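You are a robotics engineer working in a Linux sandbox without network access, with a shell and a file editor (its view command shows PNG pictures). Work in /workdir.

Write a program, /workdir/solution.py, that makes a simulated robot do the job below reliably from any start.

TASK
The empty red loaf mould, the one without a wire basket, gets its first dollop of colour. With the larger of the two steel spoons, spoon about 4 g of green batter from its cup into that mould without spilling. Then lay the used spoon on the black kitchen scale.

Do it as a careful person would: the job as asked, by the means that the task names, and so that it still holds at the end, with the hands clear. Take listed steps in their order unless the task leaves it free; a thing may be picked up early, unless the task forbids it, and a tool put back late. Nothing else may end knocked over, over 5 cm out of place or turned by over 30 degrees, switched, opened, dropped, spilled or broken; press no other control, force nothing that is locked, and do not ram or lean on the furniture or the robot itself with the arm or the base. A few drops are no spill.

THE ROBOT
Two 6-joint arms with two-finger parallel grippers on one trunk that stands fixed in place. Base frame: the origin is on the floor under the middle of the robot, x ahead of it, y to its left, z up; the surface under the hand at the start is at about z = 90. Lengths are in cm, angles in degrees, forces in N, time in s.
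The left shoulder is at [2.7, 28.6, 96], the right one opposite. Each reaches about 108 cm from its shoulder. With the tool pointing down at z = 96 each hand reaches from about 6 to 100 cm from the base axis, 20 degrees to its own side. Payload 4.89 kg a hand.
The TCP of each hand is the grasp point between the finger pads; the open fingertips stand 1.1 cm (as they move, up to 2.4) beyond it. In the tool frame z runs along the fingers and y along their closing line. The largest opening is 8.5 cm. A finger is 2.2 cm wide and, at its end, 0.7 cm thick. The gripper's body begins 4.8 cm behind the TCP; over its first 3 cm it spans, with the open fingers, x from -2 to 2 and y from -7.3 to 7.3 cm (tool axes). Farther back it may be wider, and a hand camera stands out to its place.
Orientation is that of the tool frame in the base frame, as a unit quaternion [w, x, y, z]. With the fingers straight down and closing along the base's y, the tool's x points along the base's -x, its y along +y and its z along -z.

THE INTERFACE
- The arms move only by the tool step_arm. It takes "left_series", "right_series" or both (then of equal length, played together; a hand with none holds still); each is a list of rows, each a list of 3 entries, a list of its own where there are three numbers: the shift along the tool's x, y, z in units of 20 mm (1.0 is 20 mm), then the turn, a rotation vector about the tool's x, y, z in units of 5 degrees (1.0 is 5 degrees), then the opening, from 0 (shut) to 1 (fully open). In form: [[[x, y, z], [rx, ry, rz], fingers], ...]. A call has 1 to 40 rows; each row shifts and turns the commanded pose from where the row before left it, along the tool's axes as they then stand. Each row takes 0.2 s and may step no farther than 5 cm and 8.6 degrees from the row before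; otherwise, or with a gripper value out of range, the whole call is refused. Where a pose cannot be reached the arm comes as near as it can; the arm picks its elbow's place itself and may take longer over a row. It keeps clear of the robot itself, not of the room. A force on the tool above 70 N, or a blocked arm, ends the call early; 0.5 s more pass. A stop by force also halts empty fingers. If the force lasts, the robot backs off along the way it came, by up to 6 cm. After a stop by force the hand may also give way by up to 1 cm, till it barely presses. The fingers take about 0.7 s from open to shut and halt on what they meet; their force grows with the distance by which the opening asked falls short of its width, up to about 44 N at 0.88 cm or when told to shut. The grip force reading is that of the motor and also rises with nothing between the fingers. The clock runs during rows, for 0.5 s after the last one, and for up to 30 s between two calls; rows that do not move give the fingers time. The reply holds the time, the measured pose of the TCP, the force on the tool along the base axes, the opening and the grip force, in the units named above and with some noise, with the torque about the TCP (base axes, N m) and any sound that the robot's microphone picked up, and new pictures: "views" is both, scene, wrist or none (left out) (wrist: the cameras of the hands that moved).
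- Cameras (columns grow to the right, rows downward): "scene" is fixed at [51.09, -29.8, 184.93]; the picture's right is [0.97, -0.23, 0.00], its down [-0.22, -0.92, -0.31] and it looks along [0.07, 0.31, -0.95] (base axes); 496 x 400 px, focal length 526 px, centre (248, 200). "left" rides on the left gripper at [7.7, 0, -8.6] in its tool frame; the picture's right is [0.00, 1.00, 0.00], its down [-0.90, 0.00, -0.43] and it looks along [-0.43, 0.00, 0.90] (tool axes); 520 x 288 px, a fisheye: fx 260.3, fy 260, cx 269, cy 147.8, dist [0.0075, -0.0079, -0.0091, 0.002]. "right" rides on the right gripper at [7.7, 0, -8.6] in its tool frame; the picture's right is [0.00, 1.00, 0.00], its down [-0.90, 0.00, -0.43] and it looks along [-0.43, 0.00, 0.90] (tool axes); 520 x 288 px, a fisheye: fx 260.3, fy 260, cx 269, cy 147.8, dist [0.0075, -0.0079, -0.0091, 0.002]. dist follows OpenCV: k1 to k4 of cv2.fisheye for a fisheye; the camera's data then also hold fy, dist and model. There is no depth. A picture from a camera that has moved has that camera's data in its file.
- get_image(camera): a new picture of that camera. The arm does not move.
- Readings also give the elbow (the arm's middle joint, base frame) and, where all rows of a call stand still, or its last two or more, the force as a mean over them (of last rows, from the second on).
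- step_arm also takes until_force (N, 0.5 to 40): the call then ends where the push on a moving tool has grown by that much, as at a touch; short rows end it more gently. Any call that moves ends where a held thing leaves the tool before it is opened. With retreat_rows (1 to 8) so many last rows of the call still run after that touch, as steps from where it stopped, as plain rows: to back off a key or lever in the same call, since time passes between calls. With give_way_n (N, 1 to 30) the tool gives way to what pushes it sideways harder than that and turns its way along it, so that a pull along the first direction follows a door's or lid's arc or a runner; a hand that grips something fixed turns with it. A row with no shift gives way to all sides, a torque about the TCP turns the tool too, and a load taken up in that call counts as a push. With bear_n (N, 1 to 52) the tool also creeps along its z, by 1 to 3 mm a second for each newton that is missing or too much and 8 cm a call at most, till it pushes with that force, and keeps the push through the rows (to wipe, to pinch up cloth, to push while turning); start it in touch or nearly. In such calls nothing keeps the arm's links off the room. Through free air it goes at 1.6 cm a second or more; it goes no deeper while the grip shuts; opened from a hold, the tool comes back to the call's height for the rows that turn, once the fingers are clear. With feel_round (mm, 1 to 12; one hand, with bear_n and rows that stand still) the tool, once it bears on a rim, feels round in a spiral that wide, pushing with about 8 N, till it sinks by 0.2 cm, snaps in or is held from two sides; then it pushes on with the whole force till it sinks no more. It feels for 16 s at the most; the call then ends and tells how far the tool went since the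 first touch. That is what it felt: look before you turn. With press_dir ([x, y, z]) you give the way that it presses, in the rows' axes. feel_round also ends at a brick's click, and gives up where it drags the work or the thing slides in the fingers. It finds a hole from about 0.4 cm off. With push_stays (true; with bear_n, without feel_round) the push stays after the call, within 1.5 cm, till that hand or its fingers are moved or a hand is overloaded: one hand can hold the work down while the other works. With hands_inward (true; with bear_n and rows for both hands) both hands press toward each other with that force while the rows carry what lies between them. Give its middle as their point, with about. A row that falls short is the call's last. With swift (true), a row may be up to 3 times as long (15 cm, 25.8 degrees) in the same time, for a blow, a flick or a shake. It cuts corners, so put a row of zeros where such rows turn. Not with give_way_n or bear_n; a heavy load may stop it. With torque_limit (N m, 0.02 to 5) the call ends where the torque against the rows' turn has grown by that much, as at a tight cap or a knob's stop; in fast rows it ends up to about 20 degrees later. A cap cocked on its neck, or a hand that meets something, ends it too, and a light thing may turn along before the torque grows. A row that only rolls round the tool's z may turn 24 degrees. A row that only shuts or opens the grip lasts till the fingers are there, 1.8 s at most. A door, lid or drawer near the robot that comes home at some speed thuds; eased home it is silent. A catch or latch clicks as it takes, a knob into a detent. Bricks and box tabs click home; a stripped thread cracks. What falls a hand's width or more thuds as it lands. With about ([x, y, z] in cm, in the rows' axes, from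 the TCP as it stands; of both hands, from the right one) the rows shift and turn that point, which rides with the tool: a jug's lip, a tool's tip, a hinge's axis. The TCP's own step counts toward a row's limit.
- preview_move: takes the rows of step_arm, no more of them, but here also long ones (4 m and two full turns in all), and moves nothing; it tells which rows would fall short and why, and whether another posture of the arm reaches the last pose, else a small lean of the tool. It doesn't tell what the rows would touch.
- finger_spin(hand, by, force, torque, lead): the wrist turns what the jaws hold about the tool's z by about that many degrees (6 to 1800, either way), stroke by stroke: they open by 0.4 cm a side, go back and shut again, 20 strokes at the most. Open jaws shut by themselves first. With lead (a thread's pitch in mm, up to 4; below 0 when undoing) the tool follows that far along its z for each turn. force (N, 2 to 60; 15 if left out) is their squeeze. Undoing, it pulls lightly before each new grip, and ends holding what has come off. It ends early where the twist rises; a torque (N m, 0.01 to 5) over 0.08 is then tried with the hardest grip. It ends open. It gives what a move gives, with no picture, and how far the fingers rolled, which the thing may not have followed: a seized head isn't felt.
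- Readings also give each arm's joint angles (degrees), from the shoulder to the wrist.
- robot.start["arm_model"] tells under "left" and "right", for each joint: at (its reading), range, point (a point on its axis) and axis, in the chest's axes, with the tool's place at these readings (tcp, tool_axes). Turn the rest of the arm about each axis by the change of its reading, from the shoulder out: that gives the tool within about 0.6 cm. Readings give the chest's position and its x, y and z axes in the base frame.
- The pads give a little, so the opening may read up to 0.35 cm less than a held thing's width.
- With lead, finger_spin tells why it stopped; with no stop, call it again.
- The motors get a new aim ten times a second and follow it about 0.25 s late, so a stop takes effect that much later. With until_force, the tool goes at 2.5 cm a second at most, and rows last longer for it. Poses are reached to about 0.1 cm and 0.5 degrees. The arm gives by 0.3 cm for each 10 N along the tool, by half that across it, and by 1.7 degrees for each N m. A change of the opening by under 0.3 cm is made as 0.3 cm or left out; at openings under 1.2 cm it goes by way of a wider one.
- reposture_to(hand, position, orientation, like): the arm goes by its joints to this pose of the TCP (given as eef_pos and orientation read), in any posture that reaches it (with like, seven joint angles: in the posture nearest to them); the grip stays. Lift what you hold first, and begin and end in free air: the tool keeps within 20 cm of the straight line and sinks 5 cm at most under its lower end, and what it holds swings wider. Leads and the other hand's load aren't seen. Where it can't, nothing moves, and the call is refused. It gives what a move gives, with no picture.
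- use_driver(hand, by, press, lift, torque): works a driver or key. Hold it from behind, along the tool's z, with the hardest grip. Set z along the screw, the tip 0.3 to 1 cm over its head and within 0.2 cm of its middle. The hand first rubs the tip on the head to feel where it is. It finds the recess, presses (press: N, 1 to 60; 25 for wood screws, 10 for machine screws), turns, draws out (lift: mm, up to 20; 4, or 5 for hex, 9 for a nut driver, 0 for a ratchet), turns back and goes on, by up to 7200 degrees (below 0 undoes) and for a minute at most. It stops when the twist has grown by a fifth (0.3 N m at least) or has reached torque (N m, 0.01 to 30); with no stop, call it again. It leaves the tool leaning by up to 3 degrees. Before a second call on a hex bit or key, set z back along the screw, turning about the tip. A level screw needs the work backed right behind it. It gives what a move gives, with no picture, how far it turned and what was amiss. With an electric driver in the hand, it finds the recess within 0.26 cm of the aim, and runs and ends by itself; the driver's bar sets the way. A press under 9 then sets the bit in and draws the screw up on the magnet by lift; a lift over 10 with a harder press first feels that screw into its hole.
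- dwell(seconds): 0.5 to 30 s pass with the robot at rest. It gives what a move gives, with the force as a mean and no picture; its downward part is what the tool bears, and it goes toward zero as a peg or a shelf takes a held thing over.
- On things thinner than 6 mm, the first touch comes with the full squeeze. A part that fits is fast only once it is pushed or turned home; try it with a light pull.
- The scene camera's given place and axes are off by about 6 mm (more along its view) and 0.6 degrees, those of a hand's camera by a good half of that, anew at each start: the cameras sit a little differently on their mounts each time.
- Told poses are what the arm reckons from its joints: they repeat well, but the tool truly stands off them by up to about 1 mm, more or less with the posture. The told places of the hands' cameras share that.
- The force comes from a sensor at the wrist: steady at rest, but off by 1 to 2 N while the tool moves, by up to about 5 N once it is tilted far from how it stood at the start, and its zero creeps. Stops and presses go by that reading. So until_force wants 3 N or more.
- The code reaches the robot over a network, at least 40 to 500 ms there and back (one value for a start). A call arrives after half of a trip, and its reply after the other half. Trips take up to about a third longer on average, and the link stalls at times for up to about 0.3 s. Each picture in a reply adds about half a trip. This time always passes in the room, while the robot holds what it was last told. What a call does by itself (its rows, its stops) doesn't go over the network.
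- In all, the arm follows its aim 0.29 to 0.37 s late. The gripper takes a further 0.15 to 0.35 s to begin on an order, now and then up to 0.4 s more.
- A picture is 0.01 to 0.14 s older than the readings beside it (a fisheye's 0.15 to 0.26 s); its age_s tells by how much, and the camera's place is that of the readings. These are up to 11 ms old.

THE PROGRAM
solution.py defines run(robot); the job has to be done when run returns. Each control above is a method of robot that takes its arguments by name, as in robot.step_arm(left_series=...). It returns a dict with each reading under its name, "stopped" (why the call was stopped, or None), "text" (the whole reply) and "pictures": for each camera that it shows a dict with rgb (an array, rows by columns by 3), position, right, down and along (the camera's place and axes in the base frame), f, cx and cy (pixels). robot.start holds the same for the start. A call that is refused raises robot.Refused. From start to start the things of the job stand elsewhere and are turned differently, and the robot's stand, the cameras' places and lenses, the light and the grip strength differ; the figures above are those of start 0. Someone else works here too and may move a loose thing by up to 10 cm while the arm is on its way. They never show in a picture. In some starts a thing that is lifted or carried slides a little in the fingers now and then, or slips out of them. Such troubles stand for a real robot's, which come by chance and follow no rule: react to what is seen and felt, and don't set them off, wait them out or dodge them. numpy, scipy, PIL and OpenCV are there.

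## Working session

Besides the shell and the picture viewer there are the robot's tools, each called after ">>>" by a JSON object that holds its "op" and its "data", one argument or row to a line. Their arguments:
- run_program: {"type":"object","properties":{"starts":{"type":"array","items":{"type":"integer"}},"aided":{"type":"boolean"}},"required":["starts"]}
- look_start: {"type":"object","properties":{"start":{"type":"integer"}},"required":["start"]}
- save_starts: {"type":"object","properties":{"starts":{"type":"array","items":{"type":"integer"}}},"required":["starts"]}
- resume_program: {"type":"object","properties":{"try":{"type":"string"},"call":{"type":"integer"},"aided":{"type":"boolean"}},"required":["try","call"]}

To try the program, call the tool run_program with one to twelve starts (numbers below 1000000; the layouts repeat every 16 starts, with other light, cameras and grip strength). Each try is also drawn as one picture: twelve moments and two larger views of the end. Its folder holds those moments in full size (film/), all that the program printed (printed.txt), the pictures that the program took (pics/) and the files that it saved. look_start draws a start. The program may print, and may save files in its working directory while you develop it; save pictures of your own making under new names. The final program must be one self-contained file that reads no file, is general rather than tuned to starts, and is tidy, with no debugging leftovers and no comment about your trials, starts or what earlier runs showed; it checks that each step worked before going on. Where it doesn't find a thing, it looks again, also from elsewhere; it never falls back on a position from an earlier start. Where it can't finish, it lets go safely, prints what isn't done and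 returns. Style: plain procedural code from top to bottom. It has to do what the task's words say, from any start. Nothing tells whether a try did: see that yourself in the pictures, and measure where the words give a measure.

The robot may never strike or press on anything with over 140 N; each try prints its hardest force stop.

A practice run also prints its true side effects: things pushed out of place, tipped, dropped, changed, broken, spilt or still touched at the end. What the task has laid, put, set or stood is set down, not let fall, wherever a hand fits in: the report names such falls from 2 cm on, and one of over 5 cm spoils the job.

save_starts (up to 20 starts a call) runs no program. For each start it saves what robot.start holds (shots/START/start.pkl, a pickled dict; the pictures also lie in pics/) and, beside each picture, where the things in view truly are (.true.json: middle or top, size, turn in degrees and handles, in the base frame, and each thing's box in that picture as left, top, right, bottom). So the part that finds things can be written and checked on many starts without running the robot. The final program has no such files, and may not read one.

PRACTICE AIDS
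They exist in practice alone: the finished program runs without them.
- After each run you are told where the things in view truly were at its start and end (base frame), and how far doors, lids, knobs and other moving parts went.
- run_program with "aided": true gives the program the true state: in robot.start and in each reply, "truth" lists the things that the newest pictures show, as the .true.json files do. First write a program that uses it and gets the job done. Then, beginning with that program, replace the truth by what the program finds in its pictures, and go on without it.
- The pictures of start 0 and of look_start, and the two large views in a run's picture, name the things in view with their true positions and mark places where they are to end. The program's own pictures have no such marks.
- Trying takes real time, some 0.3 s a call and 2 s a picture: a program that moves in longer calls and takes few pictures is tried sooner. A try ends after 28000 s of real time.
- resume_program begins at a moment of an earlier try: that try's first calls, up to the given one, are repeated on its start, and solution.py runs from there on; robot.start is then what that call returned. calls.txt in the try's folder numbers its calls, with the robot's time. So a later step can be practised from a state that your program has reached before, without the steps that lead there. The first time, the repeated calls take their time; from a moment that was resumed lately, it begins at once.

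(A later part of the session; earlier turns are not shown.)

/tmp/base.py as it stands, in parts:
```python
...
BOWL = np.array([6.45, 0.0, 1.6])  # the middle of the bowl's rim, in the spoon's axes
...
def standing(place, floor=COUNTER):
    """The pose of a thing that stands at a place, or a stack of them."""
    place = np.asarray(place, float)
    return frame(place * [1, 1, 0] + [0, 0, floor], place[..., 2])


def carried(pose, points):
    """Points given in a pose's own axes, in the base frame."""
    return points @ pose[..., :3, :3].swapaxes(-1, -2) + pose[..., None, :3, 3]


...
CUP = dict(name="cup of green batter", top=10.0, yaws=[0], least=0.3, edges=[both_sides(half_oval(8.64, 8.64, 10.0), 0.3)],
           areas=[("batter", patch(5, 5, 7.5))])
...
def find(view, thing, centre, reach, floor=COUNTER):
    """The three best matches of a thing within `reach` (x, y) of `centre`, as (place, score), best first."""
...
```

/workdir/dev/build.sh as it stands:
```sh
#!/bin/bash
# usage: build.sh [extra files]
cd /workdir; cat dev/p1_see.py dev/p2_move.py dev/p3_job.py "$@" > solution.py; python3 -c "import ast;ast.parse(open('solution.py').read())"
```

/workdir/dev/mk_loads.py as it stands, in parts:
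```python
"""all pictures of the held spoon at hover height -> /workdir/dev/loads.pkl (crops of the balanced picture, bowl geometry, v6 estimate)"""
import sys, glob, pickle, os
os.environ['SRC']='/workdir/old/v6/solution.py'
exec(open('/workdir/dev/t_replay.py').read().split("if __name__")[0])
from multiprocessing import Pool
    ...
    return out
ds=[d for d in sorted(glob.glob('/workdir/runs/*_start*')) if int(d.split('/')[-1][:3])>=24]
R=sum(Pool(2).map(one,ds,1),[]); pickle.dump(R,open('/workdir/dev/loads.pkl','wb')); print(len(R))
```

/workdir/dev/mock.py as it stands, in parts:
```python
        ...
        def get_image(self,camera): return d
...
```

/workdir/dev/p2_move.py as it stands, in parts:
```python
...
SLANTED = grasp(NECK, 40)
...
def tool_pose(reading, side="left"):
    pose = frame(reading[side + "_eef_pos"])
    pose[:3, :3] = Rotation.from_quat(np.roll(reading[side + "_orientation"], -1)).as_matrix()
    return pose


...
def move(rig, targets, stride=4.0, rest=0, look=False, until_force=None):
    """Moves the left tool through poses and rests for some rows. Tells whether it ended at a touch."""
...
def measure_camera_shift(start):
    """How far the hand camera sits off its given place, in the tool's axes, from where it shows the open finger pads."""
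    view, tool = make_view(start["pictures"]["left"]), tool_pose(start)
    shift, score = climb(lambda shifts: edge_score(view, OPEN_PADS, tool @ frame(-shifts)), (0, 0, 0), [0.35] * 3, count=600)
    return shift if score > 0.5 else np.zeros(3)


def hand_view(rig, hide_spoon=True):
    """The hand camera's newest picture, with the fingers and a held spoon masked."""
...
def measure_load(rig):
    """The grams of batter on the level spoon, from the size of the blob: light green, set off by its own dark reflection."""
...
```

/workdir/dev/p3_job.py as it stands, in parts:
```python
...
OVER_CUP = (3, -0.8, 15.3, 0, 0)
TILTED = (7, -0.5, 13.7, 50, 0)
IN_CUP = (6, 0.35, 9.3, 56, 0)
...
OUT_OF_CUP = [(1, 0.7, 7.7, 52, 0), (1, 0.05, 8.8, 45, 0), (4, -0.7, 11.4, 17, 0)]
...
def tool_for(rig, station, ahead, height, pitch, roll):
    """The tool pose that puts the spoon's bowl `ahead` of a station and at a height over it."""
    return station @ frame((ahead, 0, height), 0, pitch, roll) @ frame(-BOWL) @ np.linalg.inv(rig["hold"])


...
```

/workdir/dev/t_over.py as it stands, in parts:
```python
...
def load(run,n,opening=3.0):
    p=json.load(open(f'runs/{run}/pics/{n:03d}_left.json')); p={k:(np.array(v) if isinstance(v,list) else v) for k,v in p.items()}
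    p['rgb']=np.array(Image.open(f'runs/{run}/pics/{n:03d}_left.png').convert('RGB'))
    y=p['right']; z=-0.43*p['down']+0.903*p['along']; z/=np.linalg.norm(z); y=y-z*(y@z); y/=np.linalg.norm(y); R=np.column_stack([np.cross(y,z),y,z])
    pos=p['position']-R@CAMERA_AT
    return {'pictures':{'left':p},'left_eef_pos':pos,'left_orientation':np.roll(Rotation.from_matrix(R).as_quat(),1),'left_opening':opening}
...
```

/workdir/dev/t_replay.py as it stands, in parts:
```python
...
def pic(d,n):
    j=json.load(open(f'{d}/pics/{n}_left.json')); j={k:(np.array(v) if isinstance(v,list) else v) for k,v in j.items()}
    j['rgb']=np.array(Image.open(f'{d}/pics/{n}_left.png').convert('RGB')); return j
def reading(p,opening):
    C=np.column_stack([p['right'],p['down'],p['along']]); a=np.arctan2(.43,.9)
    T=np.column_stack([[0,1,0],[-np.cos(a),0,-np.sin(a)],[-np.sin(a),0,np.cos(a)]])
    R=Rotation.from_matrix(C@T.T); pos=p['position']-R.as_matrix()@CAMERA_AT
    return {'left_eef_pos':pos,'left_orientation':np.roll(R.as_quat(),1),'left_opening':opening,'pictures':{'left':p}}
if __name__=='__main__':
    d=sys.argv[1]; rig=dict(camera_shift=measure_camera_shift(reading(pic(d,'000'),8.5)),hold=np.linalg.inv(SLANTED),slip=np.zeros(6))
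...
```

```bash
cd /workdir && cat > /tmp/c.py <<'E'
import sys; sys.argv=['x']
exec(open('/workdir/dev/t_replay.py').read().split("if __name__")[0])
import pickle,glob
from multiprocessing import Pool
L={e['name']:e for e in pickle.load(open('/workdir/dev/loads.pkl','rb'))}
def one(a):
    d,cup=a; d=glob.glob('/workdir/runs/'+d)[0]; tag=d.split('/')[-1].replace('_start','/'); out=[tag]
    rig=dict(camera_shift=measure_camera_shift(reading(pic(d,'000'),8.5))); cup=np.array([*cup,0.]); c0=cup.copy()
    for k,e in L.items():
        if not k.startswith(tag+':'): continue
        n=k[-3:]; rig['now']=reading(pic(d,n),.6); rig['hold']=np.linalg.inv(tool_pose(rig['now']))@e['spoon']
        b=carried(e['spoon'],BOWL[None])[0]
        if np.linalg.norm(b[:2]-cup[:2])>6: continue
        p,s=find(hand_view(rig),CUP,cup,(5,5))[0]; yaw=np.arctan2(e['spoon'][1,0],e['spoon'][0,0]); h=np.array([[np.cos(yaw),np.sin(yaw)],[-np.sin(yaw),np.cos(yaw)]])
        out.append(f"  {n} g {e['g']:.1f} roll {e['slip'][5]:.0f} dip {e['slip'][4]:.0f} cup moved {(h@(p-c0)[:2]).round(1)} s {s:.2f} bowl-cup {(h@(b-p)[:2]).round(1)} yaw {np.degrees(yaw):.0f}")
    return '\n'.join(out)
print('\n'.join(Pool(2).map(one,[('04[12]_start117',(63.3,18)),('045_start1146',(56,5)),('047_start2006',(66.8,12.3)),('047_start2008',(65.6,8)),('048_start2016',(60.5,-10.1)),('048_start2029',(66.1,12.1))])))
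E
OMP_NUM_THREADS=1 python3 /tmp/c.py
```

```text
042/117
  113 g 0.0 roll 0 dip 0 cup moved [ 0.1 -0.1] s 0.20 bowl-cup [-0.8  0. ] yaw -93
  117 g 4.5 roll 0 dip 0 cup moved [-0.1  0. ] s 0.17 bowl-cup [-0.8 -0.3] yaw -93
  118 g 4.6 roll 0 dip 0 cup moved [ 0.1 -0. ] s 0.18 bowl-cup [-0.9 -0.2] yaw -93
  122 g 2.6 roll 0 dip 0 cup moved [ 1.1 -0.1] s 0.07 bowl-cup [-1.9 -0.1] yaw -93
  123 g 2.6 roll 0 dip 0 cup moved [ 2.3 -2.3] s 0.11 bowl-cup [-3.1  2. ] yaw -93
  126 g 4.8 roll 0 dip 0 cup moved [ 1.2 -0. ] s 0.16 bowl-cup [-0.8 -0.2] yaw -94
  128 g 4.8 roll 0 dip 0 cup moved [ 1.2 -0. ] s 0.17 bowl-cup [-0.9 -0.3] yaw -94
  131 g 3.8 roll 0 dip 0 cup moved [ 1.3 -1.9] s 0.14 bowl-cup [-0.8  1.7] yaw -94
045/1146
  072 g 0.0 roll 0 dip 0 cup moved [-0.2 -0.2] s 0.15 bowl-cup [-0.5  0.4] yaw -106
  076 g 4.7 roll 0 dip 0 cup moved [-0.8  0.9] s 0.15 bowl-cup [ 0.1 -1.1] yaw -107
  078 g 4.8 roll 0 dip 0 cup moved [-0.4  0.3] s 0.15 bowl-cup [-0.2 -0.5] yaw -107
  081 g 4.4 roll 0 dip 0 cup moved [ 0.2 -0.8] s 0.09 bowl-cup [-0.9  0.6] yaw -107
047/2006
  042 g 0.0 roll 0 dip 0 cup moved [-0.8 -1.8] s 0.19 bowl-cup [0.  1.9] yaw -96
  046 g 2.3 roll 0 dip 0 cup moved [ 2.5 -1.6] s 0.14 bowl-cup [-3.3  1.4] yaw -96
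  048 g 2.4 roll 0 dip 0 cup moved [ 2.5 -1. ] s 0.16 bowl-cup [-3.3  0.8] yaw -96
  051 g 2.4 roll 0 dip 0 cup moved [ 1.3 -2. ] s 0.16 bowl-cup [0.2 1.3] yaw -98
  055 g 5.8 roll 0 dip 0 cup moved [ 0.8 -1.9] s 0.17 bowl-cup [0.7 1.2] yaw -98
  057 g 5.8 roll 0 dip 0 cup moved [ 2.  -0.6] s 0.16 bowl-cup [-0.4 -0.1] yaw -98
  061 g 4.6 roll 0 dip 0 cup moved [ 1.4 -2. ] s 0.17 bowl-cup [0.2 1.3] yaw -98
  062 g 4.6 roll 0 dip 0 cup moved [ 2.2 -0.8] s 0.15 bowl-cup [-0.6  0.1] yaw -98
  066 g 4.6 roll 0 dip 0 cup moved [ 2.1 -0.8] s 0.16 bowl-cup [-0.5  0.1] yaw -98
047/2008
  050 g 0.0 roll -15 dip -2 cup moved [-0.7 -0.8] s 0.12 bowl-cup [-0.5  1.1] yaw -102
  054 g 0.0 roll -15 dip -2 cup moved [-0.   0.1] s 0.51 bowl-cup [-0.8 -0. ] yaw -100
  056 g 0.6 roll -15 dip -2 cup moved [-0.   0.1] s 0.51 bowl-cup [-0.8 -0. ] yaw -100
  060 g 0.4 roll -20 dip -3 cup moved [-0.   0.1] s 0.49 bowl-cup [-0.7 -0.1] yaw -101
  061 g 0.4 roll -20 dip -3 cup moved [0.  0.1] s 0.49 bowl-cup [-0.6 -0.1] yaw -102
  065 g 7.1 roll -20 dip -3 cup moved [1.  0.5] s 0.41 bowl-cup [-1.6 -0.3] yaw -101
  066 g 7.4 roll -20 dip -3 cup moved [1.  0.5] s 0.41 bowl-cup [-1.6 -0.3] yaw -101
  070 g 0.0 roll -20 dip -3 cup moved [1.  0.5] s 0.55 bowl-cup [-0.7  0.1] yaw -102
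  072 g 0.0 roll -20 dip -3 cup moved [0.9 0.6] s 0.55 bowl-cup [-0.6  0.1] yaw -102
  075 g 7.2 roll -20 dip -3 cup moved [1.  0.5] s 0.57 bowl-cup [-0.6  0.1] yaw -102
  078 g 0.3 roll -20 dip -3 cup moved [0.8 0.7] s 0.59 bowl-cup [-0.7  0.4] yaw -116
  081 g 0.0 roll -35 dip -9 cup moved [1.1 0.1] s 0.52 bowl-cup [-0.7  0.3] yaw -91
  109 g 0.0 roll 0 dip 0 cup moved [1.  0.6] s 0.13 bowl-cup [-0.8 -0. ] yaw -100
  113 g 4.9 roll 0 dip 0 cup moved [1.  0.5] s 0.14 bowl-cup [-0.8  0.2] yaw -100
  114 g 6.2 roll 0 dip 0 cup moved [1.  0.4] s 0.12 bowl-cup [-0.8  0.2] yaw -100
  118 g 5.5 roll 0 dip 0 cup moved [1.  0.5] s 0.14 bowl-cup [-0.8  0.2] yaw -100
  119 g 5.7 roll 0 dip 0 cup moved [0.8 0.7] s 0.13 bowl-cup [-0.7 -0.1] yaw -100
  122 g 4.4 roll 0 dip 0 cup moved [1.  0.5] s 0.14 bowl-cup [-0.8  0.2] yaw -100
048/2016
  052 g 0.0 roll 13 dip 1 cup moved [0.2 0.1] s 0.24 bowl-cup [-0.9  0.5] yaw -111
  056 g 4.2 roll 13 dip 1 cup moved [0.1 0.4] s 0.56 bowl-cup [-0.6 -0.3] yaw -114
  058 g 4.4 roll 13 dip 1 cup moved [0.2 0.5] s 0.55 bowl-cup [-0.7 -0.3] yaw -114
  062 g 4.8 roll 13 dip 1 cup moved [3.1 1.1] s 0.67 bowl-cup [-3.9 -0.6] yaw -114
  063 g 4.8 roll 13 dip 1 cup moved [3.1 1.1] s 0.67 bowl-cup [-3.9 -0.6] yaw -114
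  066 g 5.4 roll 24 dip -1 cup moved [3.4 0.5] s 0.59 bowl-cup [-0.8 -0.1] yaw -98
048/2029
  024 g 0.0 roll 0 dip 0 cup moved [ 0.2 -0.1] s 0.17 bowl-cup [-0.8  0. ] yaw -96
  029 g 2.4 roll 0 dip 0 cup moved [ 4.  -2.4] s 0.12 bowl-cup [-4.7  2.2] yaw -96
  030 g 2.4 roll 0 dip 0 cup moved [ 4.  -2.2] s 0.12 bowl-cup [-4.8  2.1] yaw -96
  033 g 2.4 roll 0 dip 0 cup moved [ 2.8 -0.2] s 0.17 bowl-cup [-0.7 -0.1] yaw -99
  038 g 4.6 roll 0 dip 0 cup moved [ 2.7 -0.2] s 0.17 bowl-cup [-0.8 -0.1] yaw -99
  039 g 4.6 roll 0 dip 0 cup moved [ 2.7 -0.2] s 0.17 bowl-cup [-0.8 -0.1] yaw -98
  044 g 4.4 roll 0 dip 0 cup moved [ 2.8 -0.1] s 0.16 bowl-cup [-0.9 -0.1] yaw -99
  045 g 4.1 roll 0 dip 0 cup moved [ 2.7 -0.2] s 0.18 bowl-cup [-1. -0.] yaw -98
  050 g 5.3 roll 0 dip 0 cup moved [ 2.7 -0.2] s 0.18 bowl-cup [-0.9 -0. ] yaw -99
  051 g 5.3 roll 0 dip 0 cup moved [ 2.8 -0.2] s 0.19 bowl-cup [-0.9 -0. ] yaw -99
  055 g 3.9 roll 0 dip 0 cup moved [ 2.8 -0.2] s 0.19 bowl-cup [-1. -0.] yaw -99
```

```bash
cd /workdir && awk '{printf "%s:%.1f ", $1, $2-p; p=$2}' runs/048_start2029/calls.txt | cut -c1-260; echo; awk '{printf "%s:%.1f ", $1, $2-p; p=$2}' runs/047_start2006/calls.txt | cut -c1-360; cat > dev/z2.py <<'E'


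# ---- from inside the cup (after the enter call): the last call of the dip, in pieces
np.set_printoptions(precision=2, suppress=True, linewidth=200)
def run(robot):
    rig = dict(robot=robot, now=robot.start, fingers=0.0, hold=np.linalg.inv(SLANTED), places={}, slip=np.zeros(6))
    station = tool_pose(robot.start) @ np.linalg.inv(tool_for(rig, np.eye(4), *IN_CUP[1:]))
    print("station", station[:3, 3], Rotation.from_matrix(station[:3, :3]).as_euler("ZYX", degrees=True), "joints", robot.start["left_joint angles"])
    def show(tag):
        r = robot.get_image(camera="left"); T = {t["name"]: t for t in r["truth"]}; c = T.get("cup of green batter"); n = rig["now"]
        b = carried(np.linalg.inv(station) @ tool_pose(n) @ rig["hold"], BOWL[None])[0]
        print(tag, "t", n["t"], "bowl", b, "F", n["left_contact_force"], "cup", c and (carried(np.linalg.inv(station), np.array([c["centre"]]))[0], c["yaw"], c.get("tilt")))
    def go(keys, **k):
        keys = np.array(keys); steps = [np.linspace(a[1:], b[1:], int(b[0]) + 1)[1:] for a, b in zip(keys, keys[1:])]
        move(rig, [tool_for(rig, station, *v) for v in np.vstack(steps)], **k)
    D = (3, 0.9, 6.45, 56, 0)
    exec(PLAN)
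PLAN = """
go([IN_CUP, D, D, *OUT_OF_CUP, OVER_CUP], look=True); show("whole")
"""
E
dev/build.sh dev/z2.py
```

```text
1:3.3 2:0.2 3:8.2 4:1.0 5:5.8 6:1.1 7:3.2 8:0.6 9:7.2 10:6.4 11:4.1 12:1.9 13:4.1 14:2.0 15:2.2 16:1.5 17:1.3 18:4.0 19:3.4 20:2.4 21:4.3 22:2.2 23:3.1 24:3.1 25:3.3 26:2.4 27:4.3 28:2.2 29:3.3 30:2.5 31:4.2 32:2.6 33:3.1 34:2.5 35:4.2 36:2.3 37:3.0 38:2.5 39:

1:3.5 2:0.4 3:8.1 4:1.1 5:5.8 6:1.2 7:3.3 8:0.7 9:5.8 10:1.9 11:5.6 12:1.9 13:4.3 14:1.2 15:2.4 16:1.6 17:2.9 18:3.8 19:1.4 20:2.1 21:2.1 22:7.6 23:3.5 24:2.1 25:4.3 26:1.2 27:2.3 28:1.6 29:1.3 30:4.0 31:3.3 32:2.6 33:4.3 34:2.2 35:3.4 36:3.2 37:3.4 38:2.6 39:4.3 40:2.4 41:3.5 42:2.5 43:4.4 44:2.4 45:3.4 46:2.6 47:4.4 48:4.5 49:9.7 50:3.7 51:2.5 52:3.8 53:2.
```

>>> {"op": "resume_program", "data": {
  "try": "048_start2029",
  "call": 20,
  "aided": true
}}

```text
start 2029: the program ran to its end; ended at 69 s after 2 calls; force stops 0; side effects: dessert spoon is still touched; something was spilt; picture: runs/049_start2029/film.png
truly, at the start (base frame, cm): spoon middle [72.0, 46.1, 90.9], turned -38.0 degrees; cup of green batter middle [66.1, 12.1, 95.0], turned -167.0 degrees; empty loaf mould middle [90.0, 10.0, 94.7], turned -90.0 degrees; kitchen scale pan top [81.8, -22.0, 91.8], turned -90.0 degrees; kitchen scale tare button middle [71.4, -27.5, 91.9], slid to -0.0 (shut 0.0, open 0.2); kitchen scale middle [80.0, -22.0, 90.9], turned -90.0 degrees
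truly, at the end (base frame, cm): spoon middle [66.8, 19.0, 104.6], turned -97.0 degrees; cup of green batter middle [65.6, 10.8, 95.0], turned -170.0 degrees; empty loaf mould middle [90.0, 10.0, 94.7], turned -90.0 degrees; kitchen scale pan top [81.8, -22.0, 91.8], turned -90.0 degrees; pink spatula spoon middle [96.2, 35.8, 90.4], turned -47.0 degrees
truly, parts that move: kitchen scale tare button slides from 0 (shut) to 2 (open) mm: -0 at the start, -0 to -0 on the way, -0 at the end; top left drawer unit drawer slides from 0 (shut) to 475 (open) mm: 0 at the start, 0 to 0 on the way, 0 at the end
station [66.   12.04 89.96] [-96.7   -0.05  -0.12] joints [19.0, 26.1, 0.0, 71.9, 94.5, 105.6, 102.6]
whole t 68.2 bowl [-0.75 -0.03 15.4 ] F [0.1, -0.1, -1.7] cup (array([ 1.28, -0.26,  5.04]), -170.0, 0)
```

```bash
cd /workdir && python3 - <<'E'
s=open('dev/z2.py').read().split('PLAN = ')[0]
open('dev/z2.py','w').write(s+'''PLAN = """
show("start")
go([IN_CUP, D]); show("down")
move(rig, [], rest=3); show("rested")
go([D, *OUT_OF_CUP[:2]]); show("half out")
go([OUT_OF_CUP[1], OUT_OF_CUP[2], OVER_CUP]); show("out")
"""
''')
E
dev/build.sh dev/z2.py
```

```text
(no output)
```

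>>> {"op": "resume_program", "data": {
  "try": "048_start2029",
  "call": 20,
  "aided": true
}}

```text
start 2029: the program ran to its end; ended at 72 s after 9 calls; force stops 0; side effects: dessert spoon is still touched; something was spilt; picture: runs/050_start2029/film.png
truly, at the start (base frame, cm): spoon middle [72.0, 46.1, 90.9], turned -38.0 degrees; cup of green batter middle [66.1, 12.1, 95.0], turned -167.0 degrees; empty loaf mould middle [90.0, 10.0, 94.7], turned -90.0 degrees; kitchen scale pan top [81.8, -22.0, 91.8], turned -90.0 degrees; kitchen scale tare button middle [71.4, -27.5, 91.9], slid to -0.0 (shut 0.0, open 0.2); kitchen scale middle [80.0, -22.0, 90.9], turned -90.0 degrees
truly, at the end (base frame, cm): spoon middle [66.9, 19.2, 104.6], turned -97.0 degrees; cup of green batter middle [66.1, 12.1, 95.0], turned -167.0 degrees; empty loaf mould middle [90.0, 10.0, 94.7], turned -90.0 degrees; kitchen scale pan top [81.8, -22.0, 91.8], turned -90.0 degrees; pink spatula spoon middle [96.2, 35.8, 90.4], turned -47.0 degrees
truly, parts that move: kitchen scale tare button slides from 0 (shut) to 2 (open) mm: -0 at the start, -0 to -0 on the way, -0 at the end
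station [66.   12.04 89.96] [-96.7   -0.05  -0.12] joints [19.0, 26.1, 0.0, 71.9, 94.5, 105.6, 102.6]
start t 63.9 bowl [ 0.35 -0.    9.3 ] F [-0.7, -0.5, 0.4] cup (array([-0.07,  0.09,  5.04]), -167.0, 0)
down t 65.6 bowl [ 0.97 -0.04  6.44] F [-0.3, -0.3, 0.3] cup (array([-0.07,  0.09,  5.04]), -167.0, 0)
rested t 67.5 bowl [ 0.94 -0.05  6.47] F [-0.2, -0.6, 0.5] cup (array([-0.07,  0.09,  5.04]), -167.0, 0)
half out t 69.0 bowl [0.07 0.03 8.82] F [-0.6, -0.6, -0.7] cup (array([-0.07,  0.09,  5.04]), -167.0, 0)
out t 71.6 bowl [-0.87  0.06 15.33] F [0.0, -0.6, -1.9] cup (array([-0.07,  0.09,  5.04]), -167.0, 0)
```

```bash
cd /workdir && python3 - <<'E'
s=open('dev/z2.py').read().split('PLAN = ')[0]
s=s.replace('''    exec(PLAN)''','''    rig["camera_shift"] = np.zeros(3)
    OLD = [OVER_CUP, TILTED, IN_CUP, D, D, *OUT_OF_CUP, OVER_CUP]
    N = (3, 0.3, 6.45, 60, 0)
    NEW = [OVER_CUP, (7, -0.6, 13.7, 50, 0), (6, 0.0, 9.3, 60, 0), N, N, (1, -0.1, 7.7, 56, 0), (1, -0.5, 8.8, 49, 0), (4, -0.8, 11.4, 20, 0), OVER_CUP]
    yaw0 = Rotation.from_matrix(station[:3, :3]).as_euler("ZYX", degrees=True)[0]
    for i, name in enumerate(PLAN):
        K = NEW if name == "N" else OLD
        if i: go(K[:2], rest=1); go(K[1:3], rest=2)
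        else: go([IN_CUP, (2, *K[2][1:])], rest=2)
        go(K[2:], look=True)
        c = next(t for t in rig["now"]["truth"] if t["name"] == "cup of green batter")
        print(name, "cup", carried(np.linalg.inv(station), np.array([c["centre"]]))[0], c["yaw"], "load %.1f" % measure_load(rig), "open", rig["now"]["left_opening"])
        new = standing([*c["centre"][:2], yaw0 + c["yaw"] + 167])
        if np.linalg.norm(new[:2, 3] - station[:2, 3]) > 0.3:
            station = new; move(rig, [tool_for(rig, station, *OVER_CUP[1:])])
''')
open('dev/z2.py','w').write(s+'PLAN = "NONONONONO"\n')
E
dev/build.sh dev/z2.py
```

```text
(no output)
```

>>> {"op": "resume_program", "data": {
  "try": "048_start2029",
  "call": 20,
  "aided": true
}}

```text
start 2029: the program crashed; ended at 135 s after 24 calls; force stops 0; side effects: dessert spoon was dropped, not set down; spoon was let fall 6 cm into its place; picture: runs/051_start2029/film.png
truly, at the start (base frame, cm): spoon middle [72.0, 46.1, 90.9], turned -38.0 degrees; cup of green batter middle [66.1, 12.1, 95.0], turned -167.0 degrees; empty loaf mould middle [90.0, 10.0, 94.7], turned -90.0 degrees; kitchen scale pan top [81.8, -22.0, 91.8], turned -90.0 degrees; kitchen scale tare button middle [71.4, -27.5, 91.9], slid to -0.0 (shut 0.0, open 0.2); kitchen scale middle [80.0, -22.0, 90.9], turned -90.0 degrees
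truly, at the end (base frame, cm): spoon middle [66.8, 16.0, 98.9], turned -102.0 degrees; cup of green batter middle [66.2, 12.6, 95.0], turned -167.0 degrees; empty loaf mould middle [90.0, 10.0, 94.7], turned -90.0 degrees; kitchen scale pan top [81.8, -22.0, 91.8], turned -90.0 degrees; pink spatula spoon middle [96.2, 35.8, 90.4], turned -47.0 degrees; kitchen scale middle [80.0, -22.0, 90.9], turned -90.0 degrees; kitchen scale tare button middle [71.4, -27.5, 91.9], slid to -0.0 (shut 0.0, open 0.2)
truly, parts that move: kitchen scale tare button slides from 0 (shut) to 2 (open) mm: -0 at the start, -0 to -0 on the way, -0 at the end
station [66.   12.04 89.96] [-96.7   -0.05  -0.12] joints [19.0, 26.1, 0.0, 71.9, 94.5, 105.6, 102.6]
N cup [-0.48  0.14  5.04] -167.0 load 5.1 open 0.63
O cup [0. 0. 5.] -167.0 load 3.8 open 0.63
N cup [0. 0. 5.] -167.0 load 3.5 open 0.63
O cup [0. 0. 5.] -167.0 load 3.4 open 0.63
N cup [0. 0. 5.] -167.0 load 3.5 open 0.59
O cup [0. 0. 5.] -167.0 load 4.1 open 0.59
N cup [-0.1  -0.01  5.  ] -167.0 load 3.5 open 0.59
Traceback (most recent call last):
  File "solution.py", line 958, in run
    if i: go(K[:2], rest=1); go(K[1:3], rest=2)
                             ~~^^^^^^^^^^^^^^^^
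  File "solution.py", line 949, in go
    move(rig, [tool_for(rig, station, *v) for v in np.vstack(steps)], **k)
    ~~~~^^^^^^^^^^^^^^^^^^^^^^^^^^^^^^^^^^^^^^^^^^^^^^^^^^^^^^^^^^^^^^^^^^
  File "solution.py", line 383, in move
    raise Setback("the spoon has slipped out of the fingers")
<run_path>.Setback: the spoon has slipped out of the fingers
```

```bash
cd /workdir && ls && ls dev old && cat dev/build.sh && wc -l dev/p*.py
```

```text
dev
old
pics
runs
shots
solution.py
start0
v
dev:
build.sh
crop.py
dbg.py
e1.py
e2.py
e3.py
e4.py
e5.py
e6.py
e7.py
ed.py
fake.py
geo.py
k1.py
lib.py
loads.pkl
mk_loads.py
mock.py
mont.py
mosaic.py
p1_see.py
p2_move.py
p3_job.py
see.py
t_cupmove.py
t_dip.py
t_dip2.py
t_f3.py
t_fallen.py
t_fallen2.py
t_far.py
t_fing.py
t_hold.py
t_hold2.py
t_hold3.py
t_level.py
t_load.py
t_load0.py
t_load2.py
t_load3.py
t_near.py
t_near2.py
t_over.py
t_over2.py
t_plan.py
t_plan2.py
t_push.py
t_replay.py
t_rolls.py
t_scene.py
t_slips.py
t_swivel.py
t_tmpl.py
t_tune.py
truths.py
v_dump.py
v_end.py
v_end12.py
v_false.py
v_fit.py
v_level.py
v_loads.py
v_sp.py
x1.py
x2.py
x3.py
x4.py
x5.py
x6.py
x7.py
x8.py
x9.py
y1.py
y2.py
y3.py
y4.py
y5.py
y6.py
z1.py
z2.py

old:
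dbg.py
p1_see.py
p1b_const.py
p2_move.py
p3_job.py
v2
v3
v4
v5
v6
#!/bin/bash
# usage: build.sh [extra files]
cd /workdir; cat dev/p1_see.py dev/p2_move.py dev/p3_job.py "$@" > solution.py; python3 -c "import ast;ast.parse(open('solution.py').read())"
  266 dev/p1_see.py
  296 dev/p2_move.py
  372 dev/p3_job.py
  934 total
```

```bash
cd /workdir && cat dev/p1_see.py
```

```text
"""Spoons about 4 g of green batter into the empty loaf mould, then lays the spoon on the kitchen scale.

The left hand does the work. Lengths are in cm and angles in degrees. A pose is a 4 x 4 matrix; a place is
(x, y, yaw) on the counter. `rig` holds the robot, its newest reading and what is known about the things.
"""
from itertools import islice, product

import cv2
import numpy as np
from scipy import fft
from scipy.spatial.transform import Rotation

WANTED_GRAMS = 4.0
COUNTER = 90.0
WORK_AREA = np.array([75.0, 15.0]), (30, 60)  # its middle and half its size
SWEEPS = [[(70, 45), (70, 15), (72, -18)], [(68, 65), (88, 55), (88, 25), (88, -8)]]
NOT_YET_SEEN = (-1000, 0, 0)
RIGHT_HAND_REST = np.array([36.0, -58.0, 120.0])
LIFT = 13.0  # a height that clears cup and mould
AJAR = 0.35  # the opening for going round the spoon's handle
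ON_EDGES = 0.42  # the fingers stand farther apart than this on the handle's edges, and nearer on its faces
NECK = 2.1  # where the spoon is gripped, from its middle: near its centre of weight, and too narrow to creep
SMALLEST_SLIPS = np.array([0.8, 0.4, 0.8, 2, 8.5, 11.5])  # x, y, z, yaw, dip and roll that the camera can tell from none
BOWL = np.array([6.45, 0.0, 1.6])  # the middle of the bowl's rim, in the spoon's axes

# The hand in the tool's axes: its camera, balls (x, y, z, radius) that enclose it, and the hulls of a finger.
CAMERA_AT = np.array([7.7, 0.0, -8.6])
FINGER_BALLS = np.array([[0, 1.9, 1.3, 1.3], [0, 3.3, -2.2, 1.9], [0, 4.8, -5.0, 1.4], [0, 5.6, -7.1, 1.4]])
HAND_BALLS = np.vstack([FINGER_BALLS, FINGER_BALLS * [1, -1, 1, 1],
                        [0, 0, -10, 4.3], [7.7, 0, -9.5, 3.5], [0, 0, -17, 4.5], [0, 0, -24, 6]])
FINGER_HULLS = [np.array([[x, y, z] for x in (-1.1, 1.1) for y, z in ((1.5, 2.3), (2.3, 2.3), (2.8, 1), (2.9, -3), (1.5, -3))]),
                np.array([[x, y, z] for x in (-2.0, 1.6) for y, z in ((1.4, -2), (4.3, -1.9), (6.5, -7), (0, -7), (0, -4.8))])]


class Setback(Exception):
    """A step went wrong in a way that another look and another go can mend."""


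class OutOfReach(Setback):
    """The arm cannot take up a pose."""


class Unfinished(Exception):
    """The job cannot be finished."""


# ---------------------------------------------------------------- geometry

def frame(position=(0, 0, 0), yaw=0.0, pitch=0.0, roll=0.0):
    """A pose, or a stack of them; positive pitch dips the x axis."""
    angles = np.stack(np.broadcast_arrays(yaw, pitch, roll), -1)
    pose = np.zeros(np.broadcast_shapes(np.shape(position)[:-1], angles.shape[:-1]) + (4, 4))
    pose[..., :3, :3] = Rotation.from_euler("ZYX", angles, degrees=True).as_matrix()
    pose[..., :3, 3], pose[..., 3, 3] = position, 1
    return pose


def standing(place, floor=COUNTER):
    """The pose of a thing that stands at a place, or a stack of them."""
    place = np.asarray(place, float)
    return frame(place * [1, 1, 0] + [0, 0, floor], place[..., 2])


def carried(pose, points):
    """Points given in a pose's own axes, in the base frame."""
    return points @ pose[..., :3, :3].swapaxes(-1, -2) + pose[..., None, :3, 3]


def outline(corners, spacing):
    """Evenly spaced points along a polyline, and a second set a little farther along it."""
    corners = np.asarray(corners, float)
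    steps = np.diff(corners, axis=0)
    ends = np.r_[0, np.cumsum(np.linalg.norm(steps, axis=1))]
    at = np.arange(spacing / 2, ends[-1], spacing)
    piece = np.searchsorted(ends, at) - 1
    tangents = steps[piece] / np.diff(ends)[piece, None]
    points = corners[piece] + tangents * (at - ends[piece])[:, None]
    return np.stack([points, points + 0.1 * tangents])


def both_sides(corners, spacing):
    half = outline(corners, spacing)
    return np.concatenate([half, half * [1, -1, 1]], axis=1)


def half_oval(length, width, z, x=0.0, taper=0.0):
    angle = np.linspace(0, np.pi, 25)
    return np.column_stack([x + length / 2 * np.cos(angle), width / 2 * np.sin(angle) * (1 - taper * np.cos(angle)), np.full(25, z)])


def box_edges(length, width, z, corner):
    a, b = length / 2, width / 2
    ends = [outline([[x, corner - b, z], [x, b - corner, z]], 0.4) for x in (-a, a)]
    return [both_sides([[corner - a, b, z], [a - corner, b, z]], 0.6), np.concatenate(ends, axis=1)]


def patch(length, width, z, counts=(13, 5)):
    xs, ys = np.meshgrid(np.linspace(-0.5, 0.5, counts[0]) * length, np.linspace(-0.5, 0.5, counts[1]) * width)
    return np.column_stack([xs.ravel(), ys.ravel(), np.full(xs.size, z)])


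# ---------------------------------------------------------------- what the things look like
# Each has its edges, in parts that must all match, and areas that must show a certain kind of surface.

SPOON_BOWL = both_sides(half_oval(5.9, 3.8, 1.6, x=6.47, taper=0.14)[:-2], 0.25)
SPOON_HANDLE = both_sides([[-9.4, 0, 0.3], [-9.3, 0.35, 0.3], [-8.9, 0.56, 0.25], [-6.5, 0.57, 0.2], [-5, 0.52, 0.4],
                           [-3, 0.44, 0.75], [0, 0.3, 1.35], [2, 0.24, 1.7], [3, 0.27, 1.65]], 0.3)
SPOON_INSIDE = both_sides(half_oval(4.8, 2.9, 1.5, x=6.47), 0.3)[0]
SPOON_HALO = both_sides([[-11, 0, 0], [-10.5, 1.8, 0], [2, 1.8, 0], [4.5, 3.4, 0], [9, 3.2, 0], [11.2, 1.2, 0], [11.2, 0, 0]], 0.6)[0]

SPOON = dict(name="large spoon", top=1.2, yaws=range(0, 360, 4), least=0.22, edges=[SPOON_BOWL, SPOON_HANDLE],
             areas=[("steel", patch(17, 0.4, 1.2)), ("glinting", SPOON_INSIDE), ("counter", SPOON_HALO),
                    ("counter", SPOON_HALO[np.abs(SPOON_HALO[:, 0]) > 9.5])])
CUP = dict(name="cup of green batter", top=10.0, yaws=[0], least=0.3, edges=[both_sides(half_oval(8.64, 8.64, 10.0), 0.3)],
           areas=[("batter", patch(5, 5, 7.5))])
MOULD = dict(name="empty mould", top=9.5, yaws=range(0, 180, 2), least=0.45, edges=box_edges(30.8, 10.4, 9.5, 0.2),
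             areas=[("red", patch(28, 8, 9.5))])
SCALE = dict(name="kitchen scale", top=1.8, yaws=range(0, 180, 2), least=0.3, edges=box_edges(22, 17, 1.6, 2.0),
             areas=[("black", patch(19, 14, 1.8))])
CROWDED_SPOON = dict(SPOON, areas=[*SPOON["areas"][:3], ("counter", SPOON_HALO[SPOON_HALO[:, 0] < -9.5])])
OVERTURN = frame((0, 0, 1.85), roll=180)
OVERTURNED_SPOON = dict(CROWDED_SPOON, edges=[carried(OVERTURN, part) for part in SPOON["edges"]])
SPOON_ON_PAN = dict(SPOON, least=0.25, areas=[SPOON["areas"][0], ("black", SPOON_HALO[np.abs(SPOON_HALO[:, 0]) < 7])])

OPEN_PADS = np.concatenate([both_sides([[1.1, 4.97, 1], [1.1, 4.26, 1], [-1.1, 4.26, 1], [-1.1, 4.26, -2.6]], 0.15),
                            both_sides([[1.1, 4.44, 1], [1.1, 4.44, -2.6], [1.1, 4.97, -2.6], [1.1, 4.97, 1]], 0.15)], axis=1)


# ---------------------------------------------------------------- seeing

def ramp(value, zero, one):
    return np.clip((value - zero) / (one - zero), 0, 1)


def project(view, points):
    x, y, z = np.moveaxis((points - view["position"]) @ view["axes"], -1, 0)
    if "dist" in view:
        radius = np.hypot(x, y) + 1e-9
        angle = np.arctan2(radius, z)
        gain = angle * np.polyval([*view["dist"][::-1], 1], angle ** 2) / radius
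    else:
        gain = 1 / np.maximum(z, 1e-3)
    return view["cx"] + view["f"] * gain * x, view["cy"] + view.get("fy", view["f"]) * gain * y


def sample(image, u, v):
    flat = [np.asarray(c, np.float32).reshape(-1, np.shape(c)[-1]) for c in (u, v)]
    return cv2.remap(np.asarray(image, np.float32), *flat, cv2.INTER_LINEAR).reshape(np.shape(u) + image.shape[2:])


def edge_field(rgb, valid, faintest=3):
    """Per pixel the cosine and sine of twice the edge's direction, fading where the contrast is only grain."""
    smooth = cv2.GaussianBlur(np.sqrt(rgb + 4), (0, 0), 0.8)
    gx, gy = cv2.Sobel(smooth, cv2.CV_32F, 1, 0), cv2.Sobel(smooth, cv2.CV_32F, 0, 1)
    xx, yy, xy = (gx * gx).sum(-1), (gy * gy).sum(-1), (gx * gy).sum(-1)
    grain = faintest * np.median((xx + yy)[valid]) if valid.any() else 1.0
    return (np.dstack([yy - xx, -2 * xy]) * (valid / (xx + yy + grain + 1e-3))[..., None]).astype(np.float32)


def make_view(picture, hidden=None):
    """A picture with its colours balanced on the grey counter, its edges, and maps of the kinds of surface."""
    rgb = picture["rgb"].astype(np.float32)
    v, u = np.indices(rgb.shape[:2])
    valid = (np.minimum(u, u[:, ::-1]) > 1) & (np.minimum(v, v[::-1]) > 1)
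    if "dist" in picture:
        valid &= np.hypot(u - picture["cx"], v - picture["cy"]) < 272
    if hidden is not None:
        valid &= ~hidden
    greys = rgb[valid & (rgb.min(-1) > 0.65 * rgb.max(-1)) & (rgb.min(-1) > 45) & (rgb.max(-1) < 240)]
    if len(greys) > 500:
        rgb = rgb * np.float32(128 / np.median(greys, axis=0))
    field = edge_field(rgb, valid)
    r, g, b = np.moveaxis(rgb, -1, 0)
    green = ramp((g - np.maximum(r, b)) / (g + 12), 0.12, 0.27)
    red = ramp((r - g) / (r + 6), 0.15, 0.3) * (b > 0.8 * g - 3)
    grey = ramp(np.ptp(rgb, axis=-1) / (rgb.max(-1) + 20), 0.33, 0.2)
    black = ramp(rgb.max(-1), 96, 64) * (1 - red)
    plain = ramp(cv2.GaussianBlur(np.linalg.norm(field, axis=-1), (0, 0), 1.5), 0.7, 0.45)
    steel = np.maximum(grey, green)
    glinting = steel * ramp(cv2.GaussianBlur(np.linalg.norm(edge_field(rgb, valid, 30), axis=-1), (0, 0), 1.5), 0.08, 0.3)
    batter = cv2.dilate(green, np.ones((15, 15))) * np.maximum(green, ramp(g, 130, 170))
    kinds = dict(green=green, batter=batter, red=red, black=black, steel=steel, glinting=glinting, counter=plain * grey * ramp(g, 30, 50))
    return dict(picture, axes=np.column_stack([picture["right"], picture["down"], picture["along"]]), rgb=rgb, field=field,
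                valid=valid.astype(np.float32), kinds={name: np.float32(kind * valid) for name, kind in kinds.items()})


def edge_match(view, edges, poses):
    """For each pose and each point of `edges`, how well the picture has an edge along it, and whether it is in sight."""
    (u, v), (u2, v2) = (project(view, carried(poses, points)) for points in edges)
    angle = 2 * np.arctan2(v2 - v, u2 - u)
    field = sample(view["field"], u, v)
    return field[..., 0] * np.cos(angle) + field[..., 1] * np.sin(angle), sample(view["valid"], u, v)


def edge_score(view, edges, poses):
    """The mean match of the edges in sight."""
    match, seen = edge_match(view, edges, poses)
    return match.mean(-1) / np.maximum(seen.mean(-1), 0.3)


def outline_score(view, parts, poses):
    """High only where every quarter of every part matches; what is out of sight counts as middling."""
    quarters = []
    for part in parts:
        match, seen = edge_match(view, part, poses)
        quarters += [piece.mean(-1) for piece in np.array_split(match + 0.3 * (1 - seen), 4, axis=-1)]
    return np.exp(np.log(np.maximum(quarters, 0.04)).mean(0))


def area_share(view, kind, points, poses):
    u, v = project(view, carried(poses, points))
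    return sample(view["kinds"][kind], u, v).mean(-1) / np.maximum(sample(view["valid"], u, v).mean(-1), 0.3)


def climb(score, start, spread, count=250):
    """The best-scoring parameters near `start` and their score, by ever narrower random search."""
    random = np.random.default_rng(0)
    best, spread = np.array(start, float), np.array(spread, float)
    for _ in range(7):
        tries = np.vstack([best, best + spread * random.normal(size=(count, len(best)))])
        scores = score(tries)
        order = np.argsort(-scores)
        best, spread = tries[order[0]], 0.35 * spread + 0.5 * tries[order[:count // 15]].std(0)
    return best, scores[order[0]]


def refine(view, thing, guess, floor=COUNTER):
    """The place near `guess` where a thing matches the view best, and how well."""
    def score(places):
        poses = standing(places, floor)
        shares = [area_share(view, kind, points, poses) for kind, points in thing["areas"]]
        return outline_score(view, thing["edges"], poses) * np.prod(shares, axis=0)

    return climb(score, guess, [0.35, 0.35, 1.5 * (len(thing["yaws"]) > 1)])


def find(view, thing, centre, reach, floor=COUNTER):
    """The three best matches of a thing within `reach` (x, y) of `centre`, as (place, score), best first."""
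    cell, size = 0.25, max(np.abs(part[0, :, :2]).max() for part in thing["edges"]) + 3
    xs, ys = (c + np.arange(-r - size, r + size, cell) for c, r in zip(centre, reach))
    grid = np.dstack([*np.meshgrid(xs, ys), np.full((len(ys), len(xs)), floor + thing["top"])])
    u, v = project(view, grid)
    valid = cv2.erode(sample(view["valid"], u, v), np.ones((5, 5))) > 0.99
    shape = [fft.next_fast_len(n) for n in valid.shape]
    edges = fft.fft2(edge_field(sample(view["rgb"], u, v), valid).view(np.complex64)[..., 0], shape)
    kinds = {kind: fft.fft2(np.where(valid, sample(view["kinds"][kind], u, v), 0.5), shape) for kind, _ in thing["areas"]}

    def correlate(spectrum, points, weights):
        stencil = np.zeros(shape, np.complex64)
        np.add.at(stencil, tuple(np.round(points[:, 1::-1].T / cell).astype(int)), weights / len(points))
        return np.maximum(fft.ifft2(spectrum * np.conj(fft.fft2(stencil))).real[:len(ys), :len(xs)], 0.01)

    best, best_yaw = np.zeros(valid.shape), np.zeros(valid.shape)
    for yaw in thing["yaws"]:
        turn = frame(yaw=yaw)
        parts = [correlate(edges, p, ((q - p) @ [10, 10j, 0]) ** 2) for p, q in (carried(turn, part) for part in thing["edges"])]
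        shares = [correlate(kinds[kind], carried(turn, points), 1.0) for kind, points in thing["areas"]]
        score = np.prod(parts, axis=0) ** (1 / len(parts)) * np.prod(shares, axis=0)
        best, best_yaw = np.maximum(best, score), np.where(score > best, yaw, best_yaw)
    best[(np.abs(grid[..., :2] - centre[:2]) > reach).any(-1)] = 0
    found = []
    for _ in range(3):
        peak = np.unravel_index(best.argmax(), best.shape)
        found.append(refine(view, thing, [*grid[peak][:2], best_yaw[peak]], floor))
        best[np.linalg.norm(grid - grid[peak], axis=-1) < 3] = 0
    return sorted(found, key=lambda match: -match[1])
```

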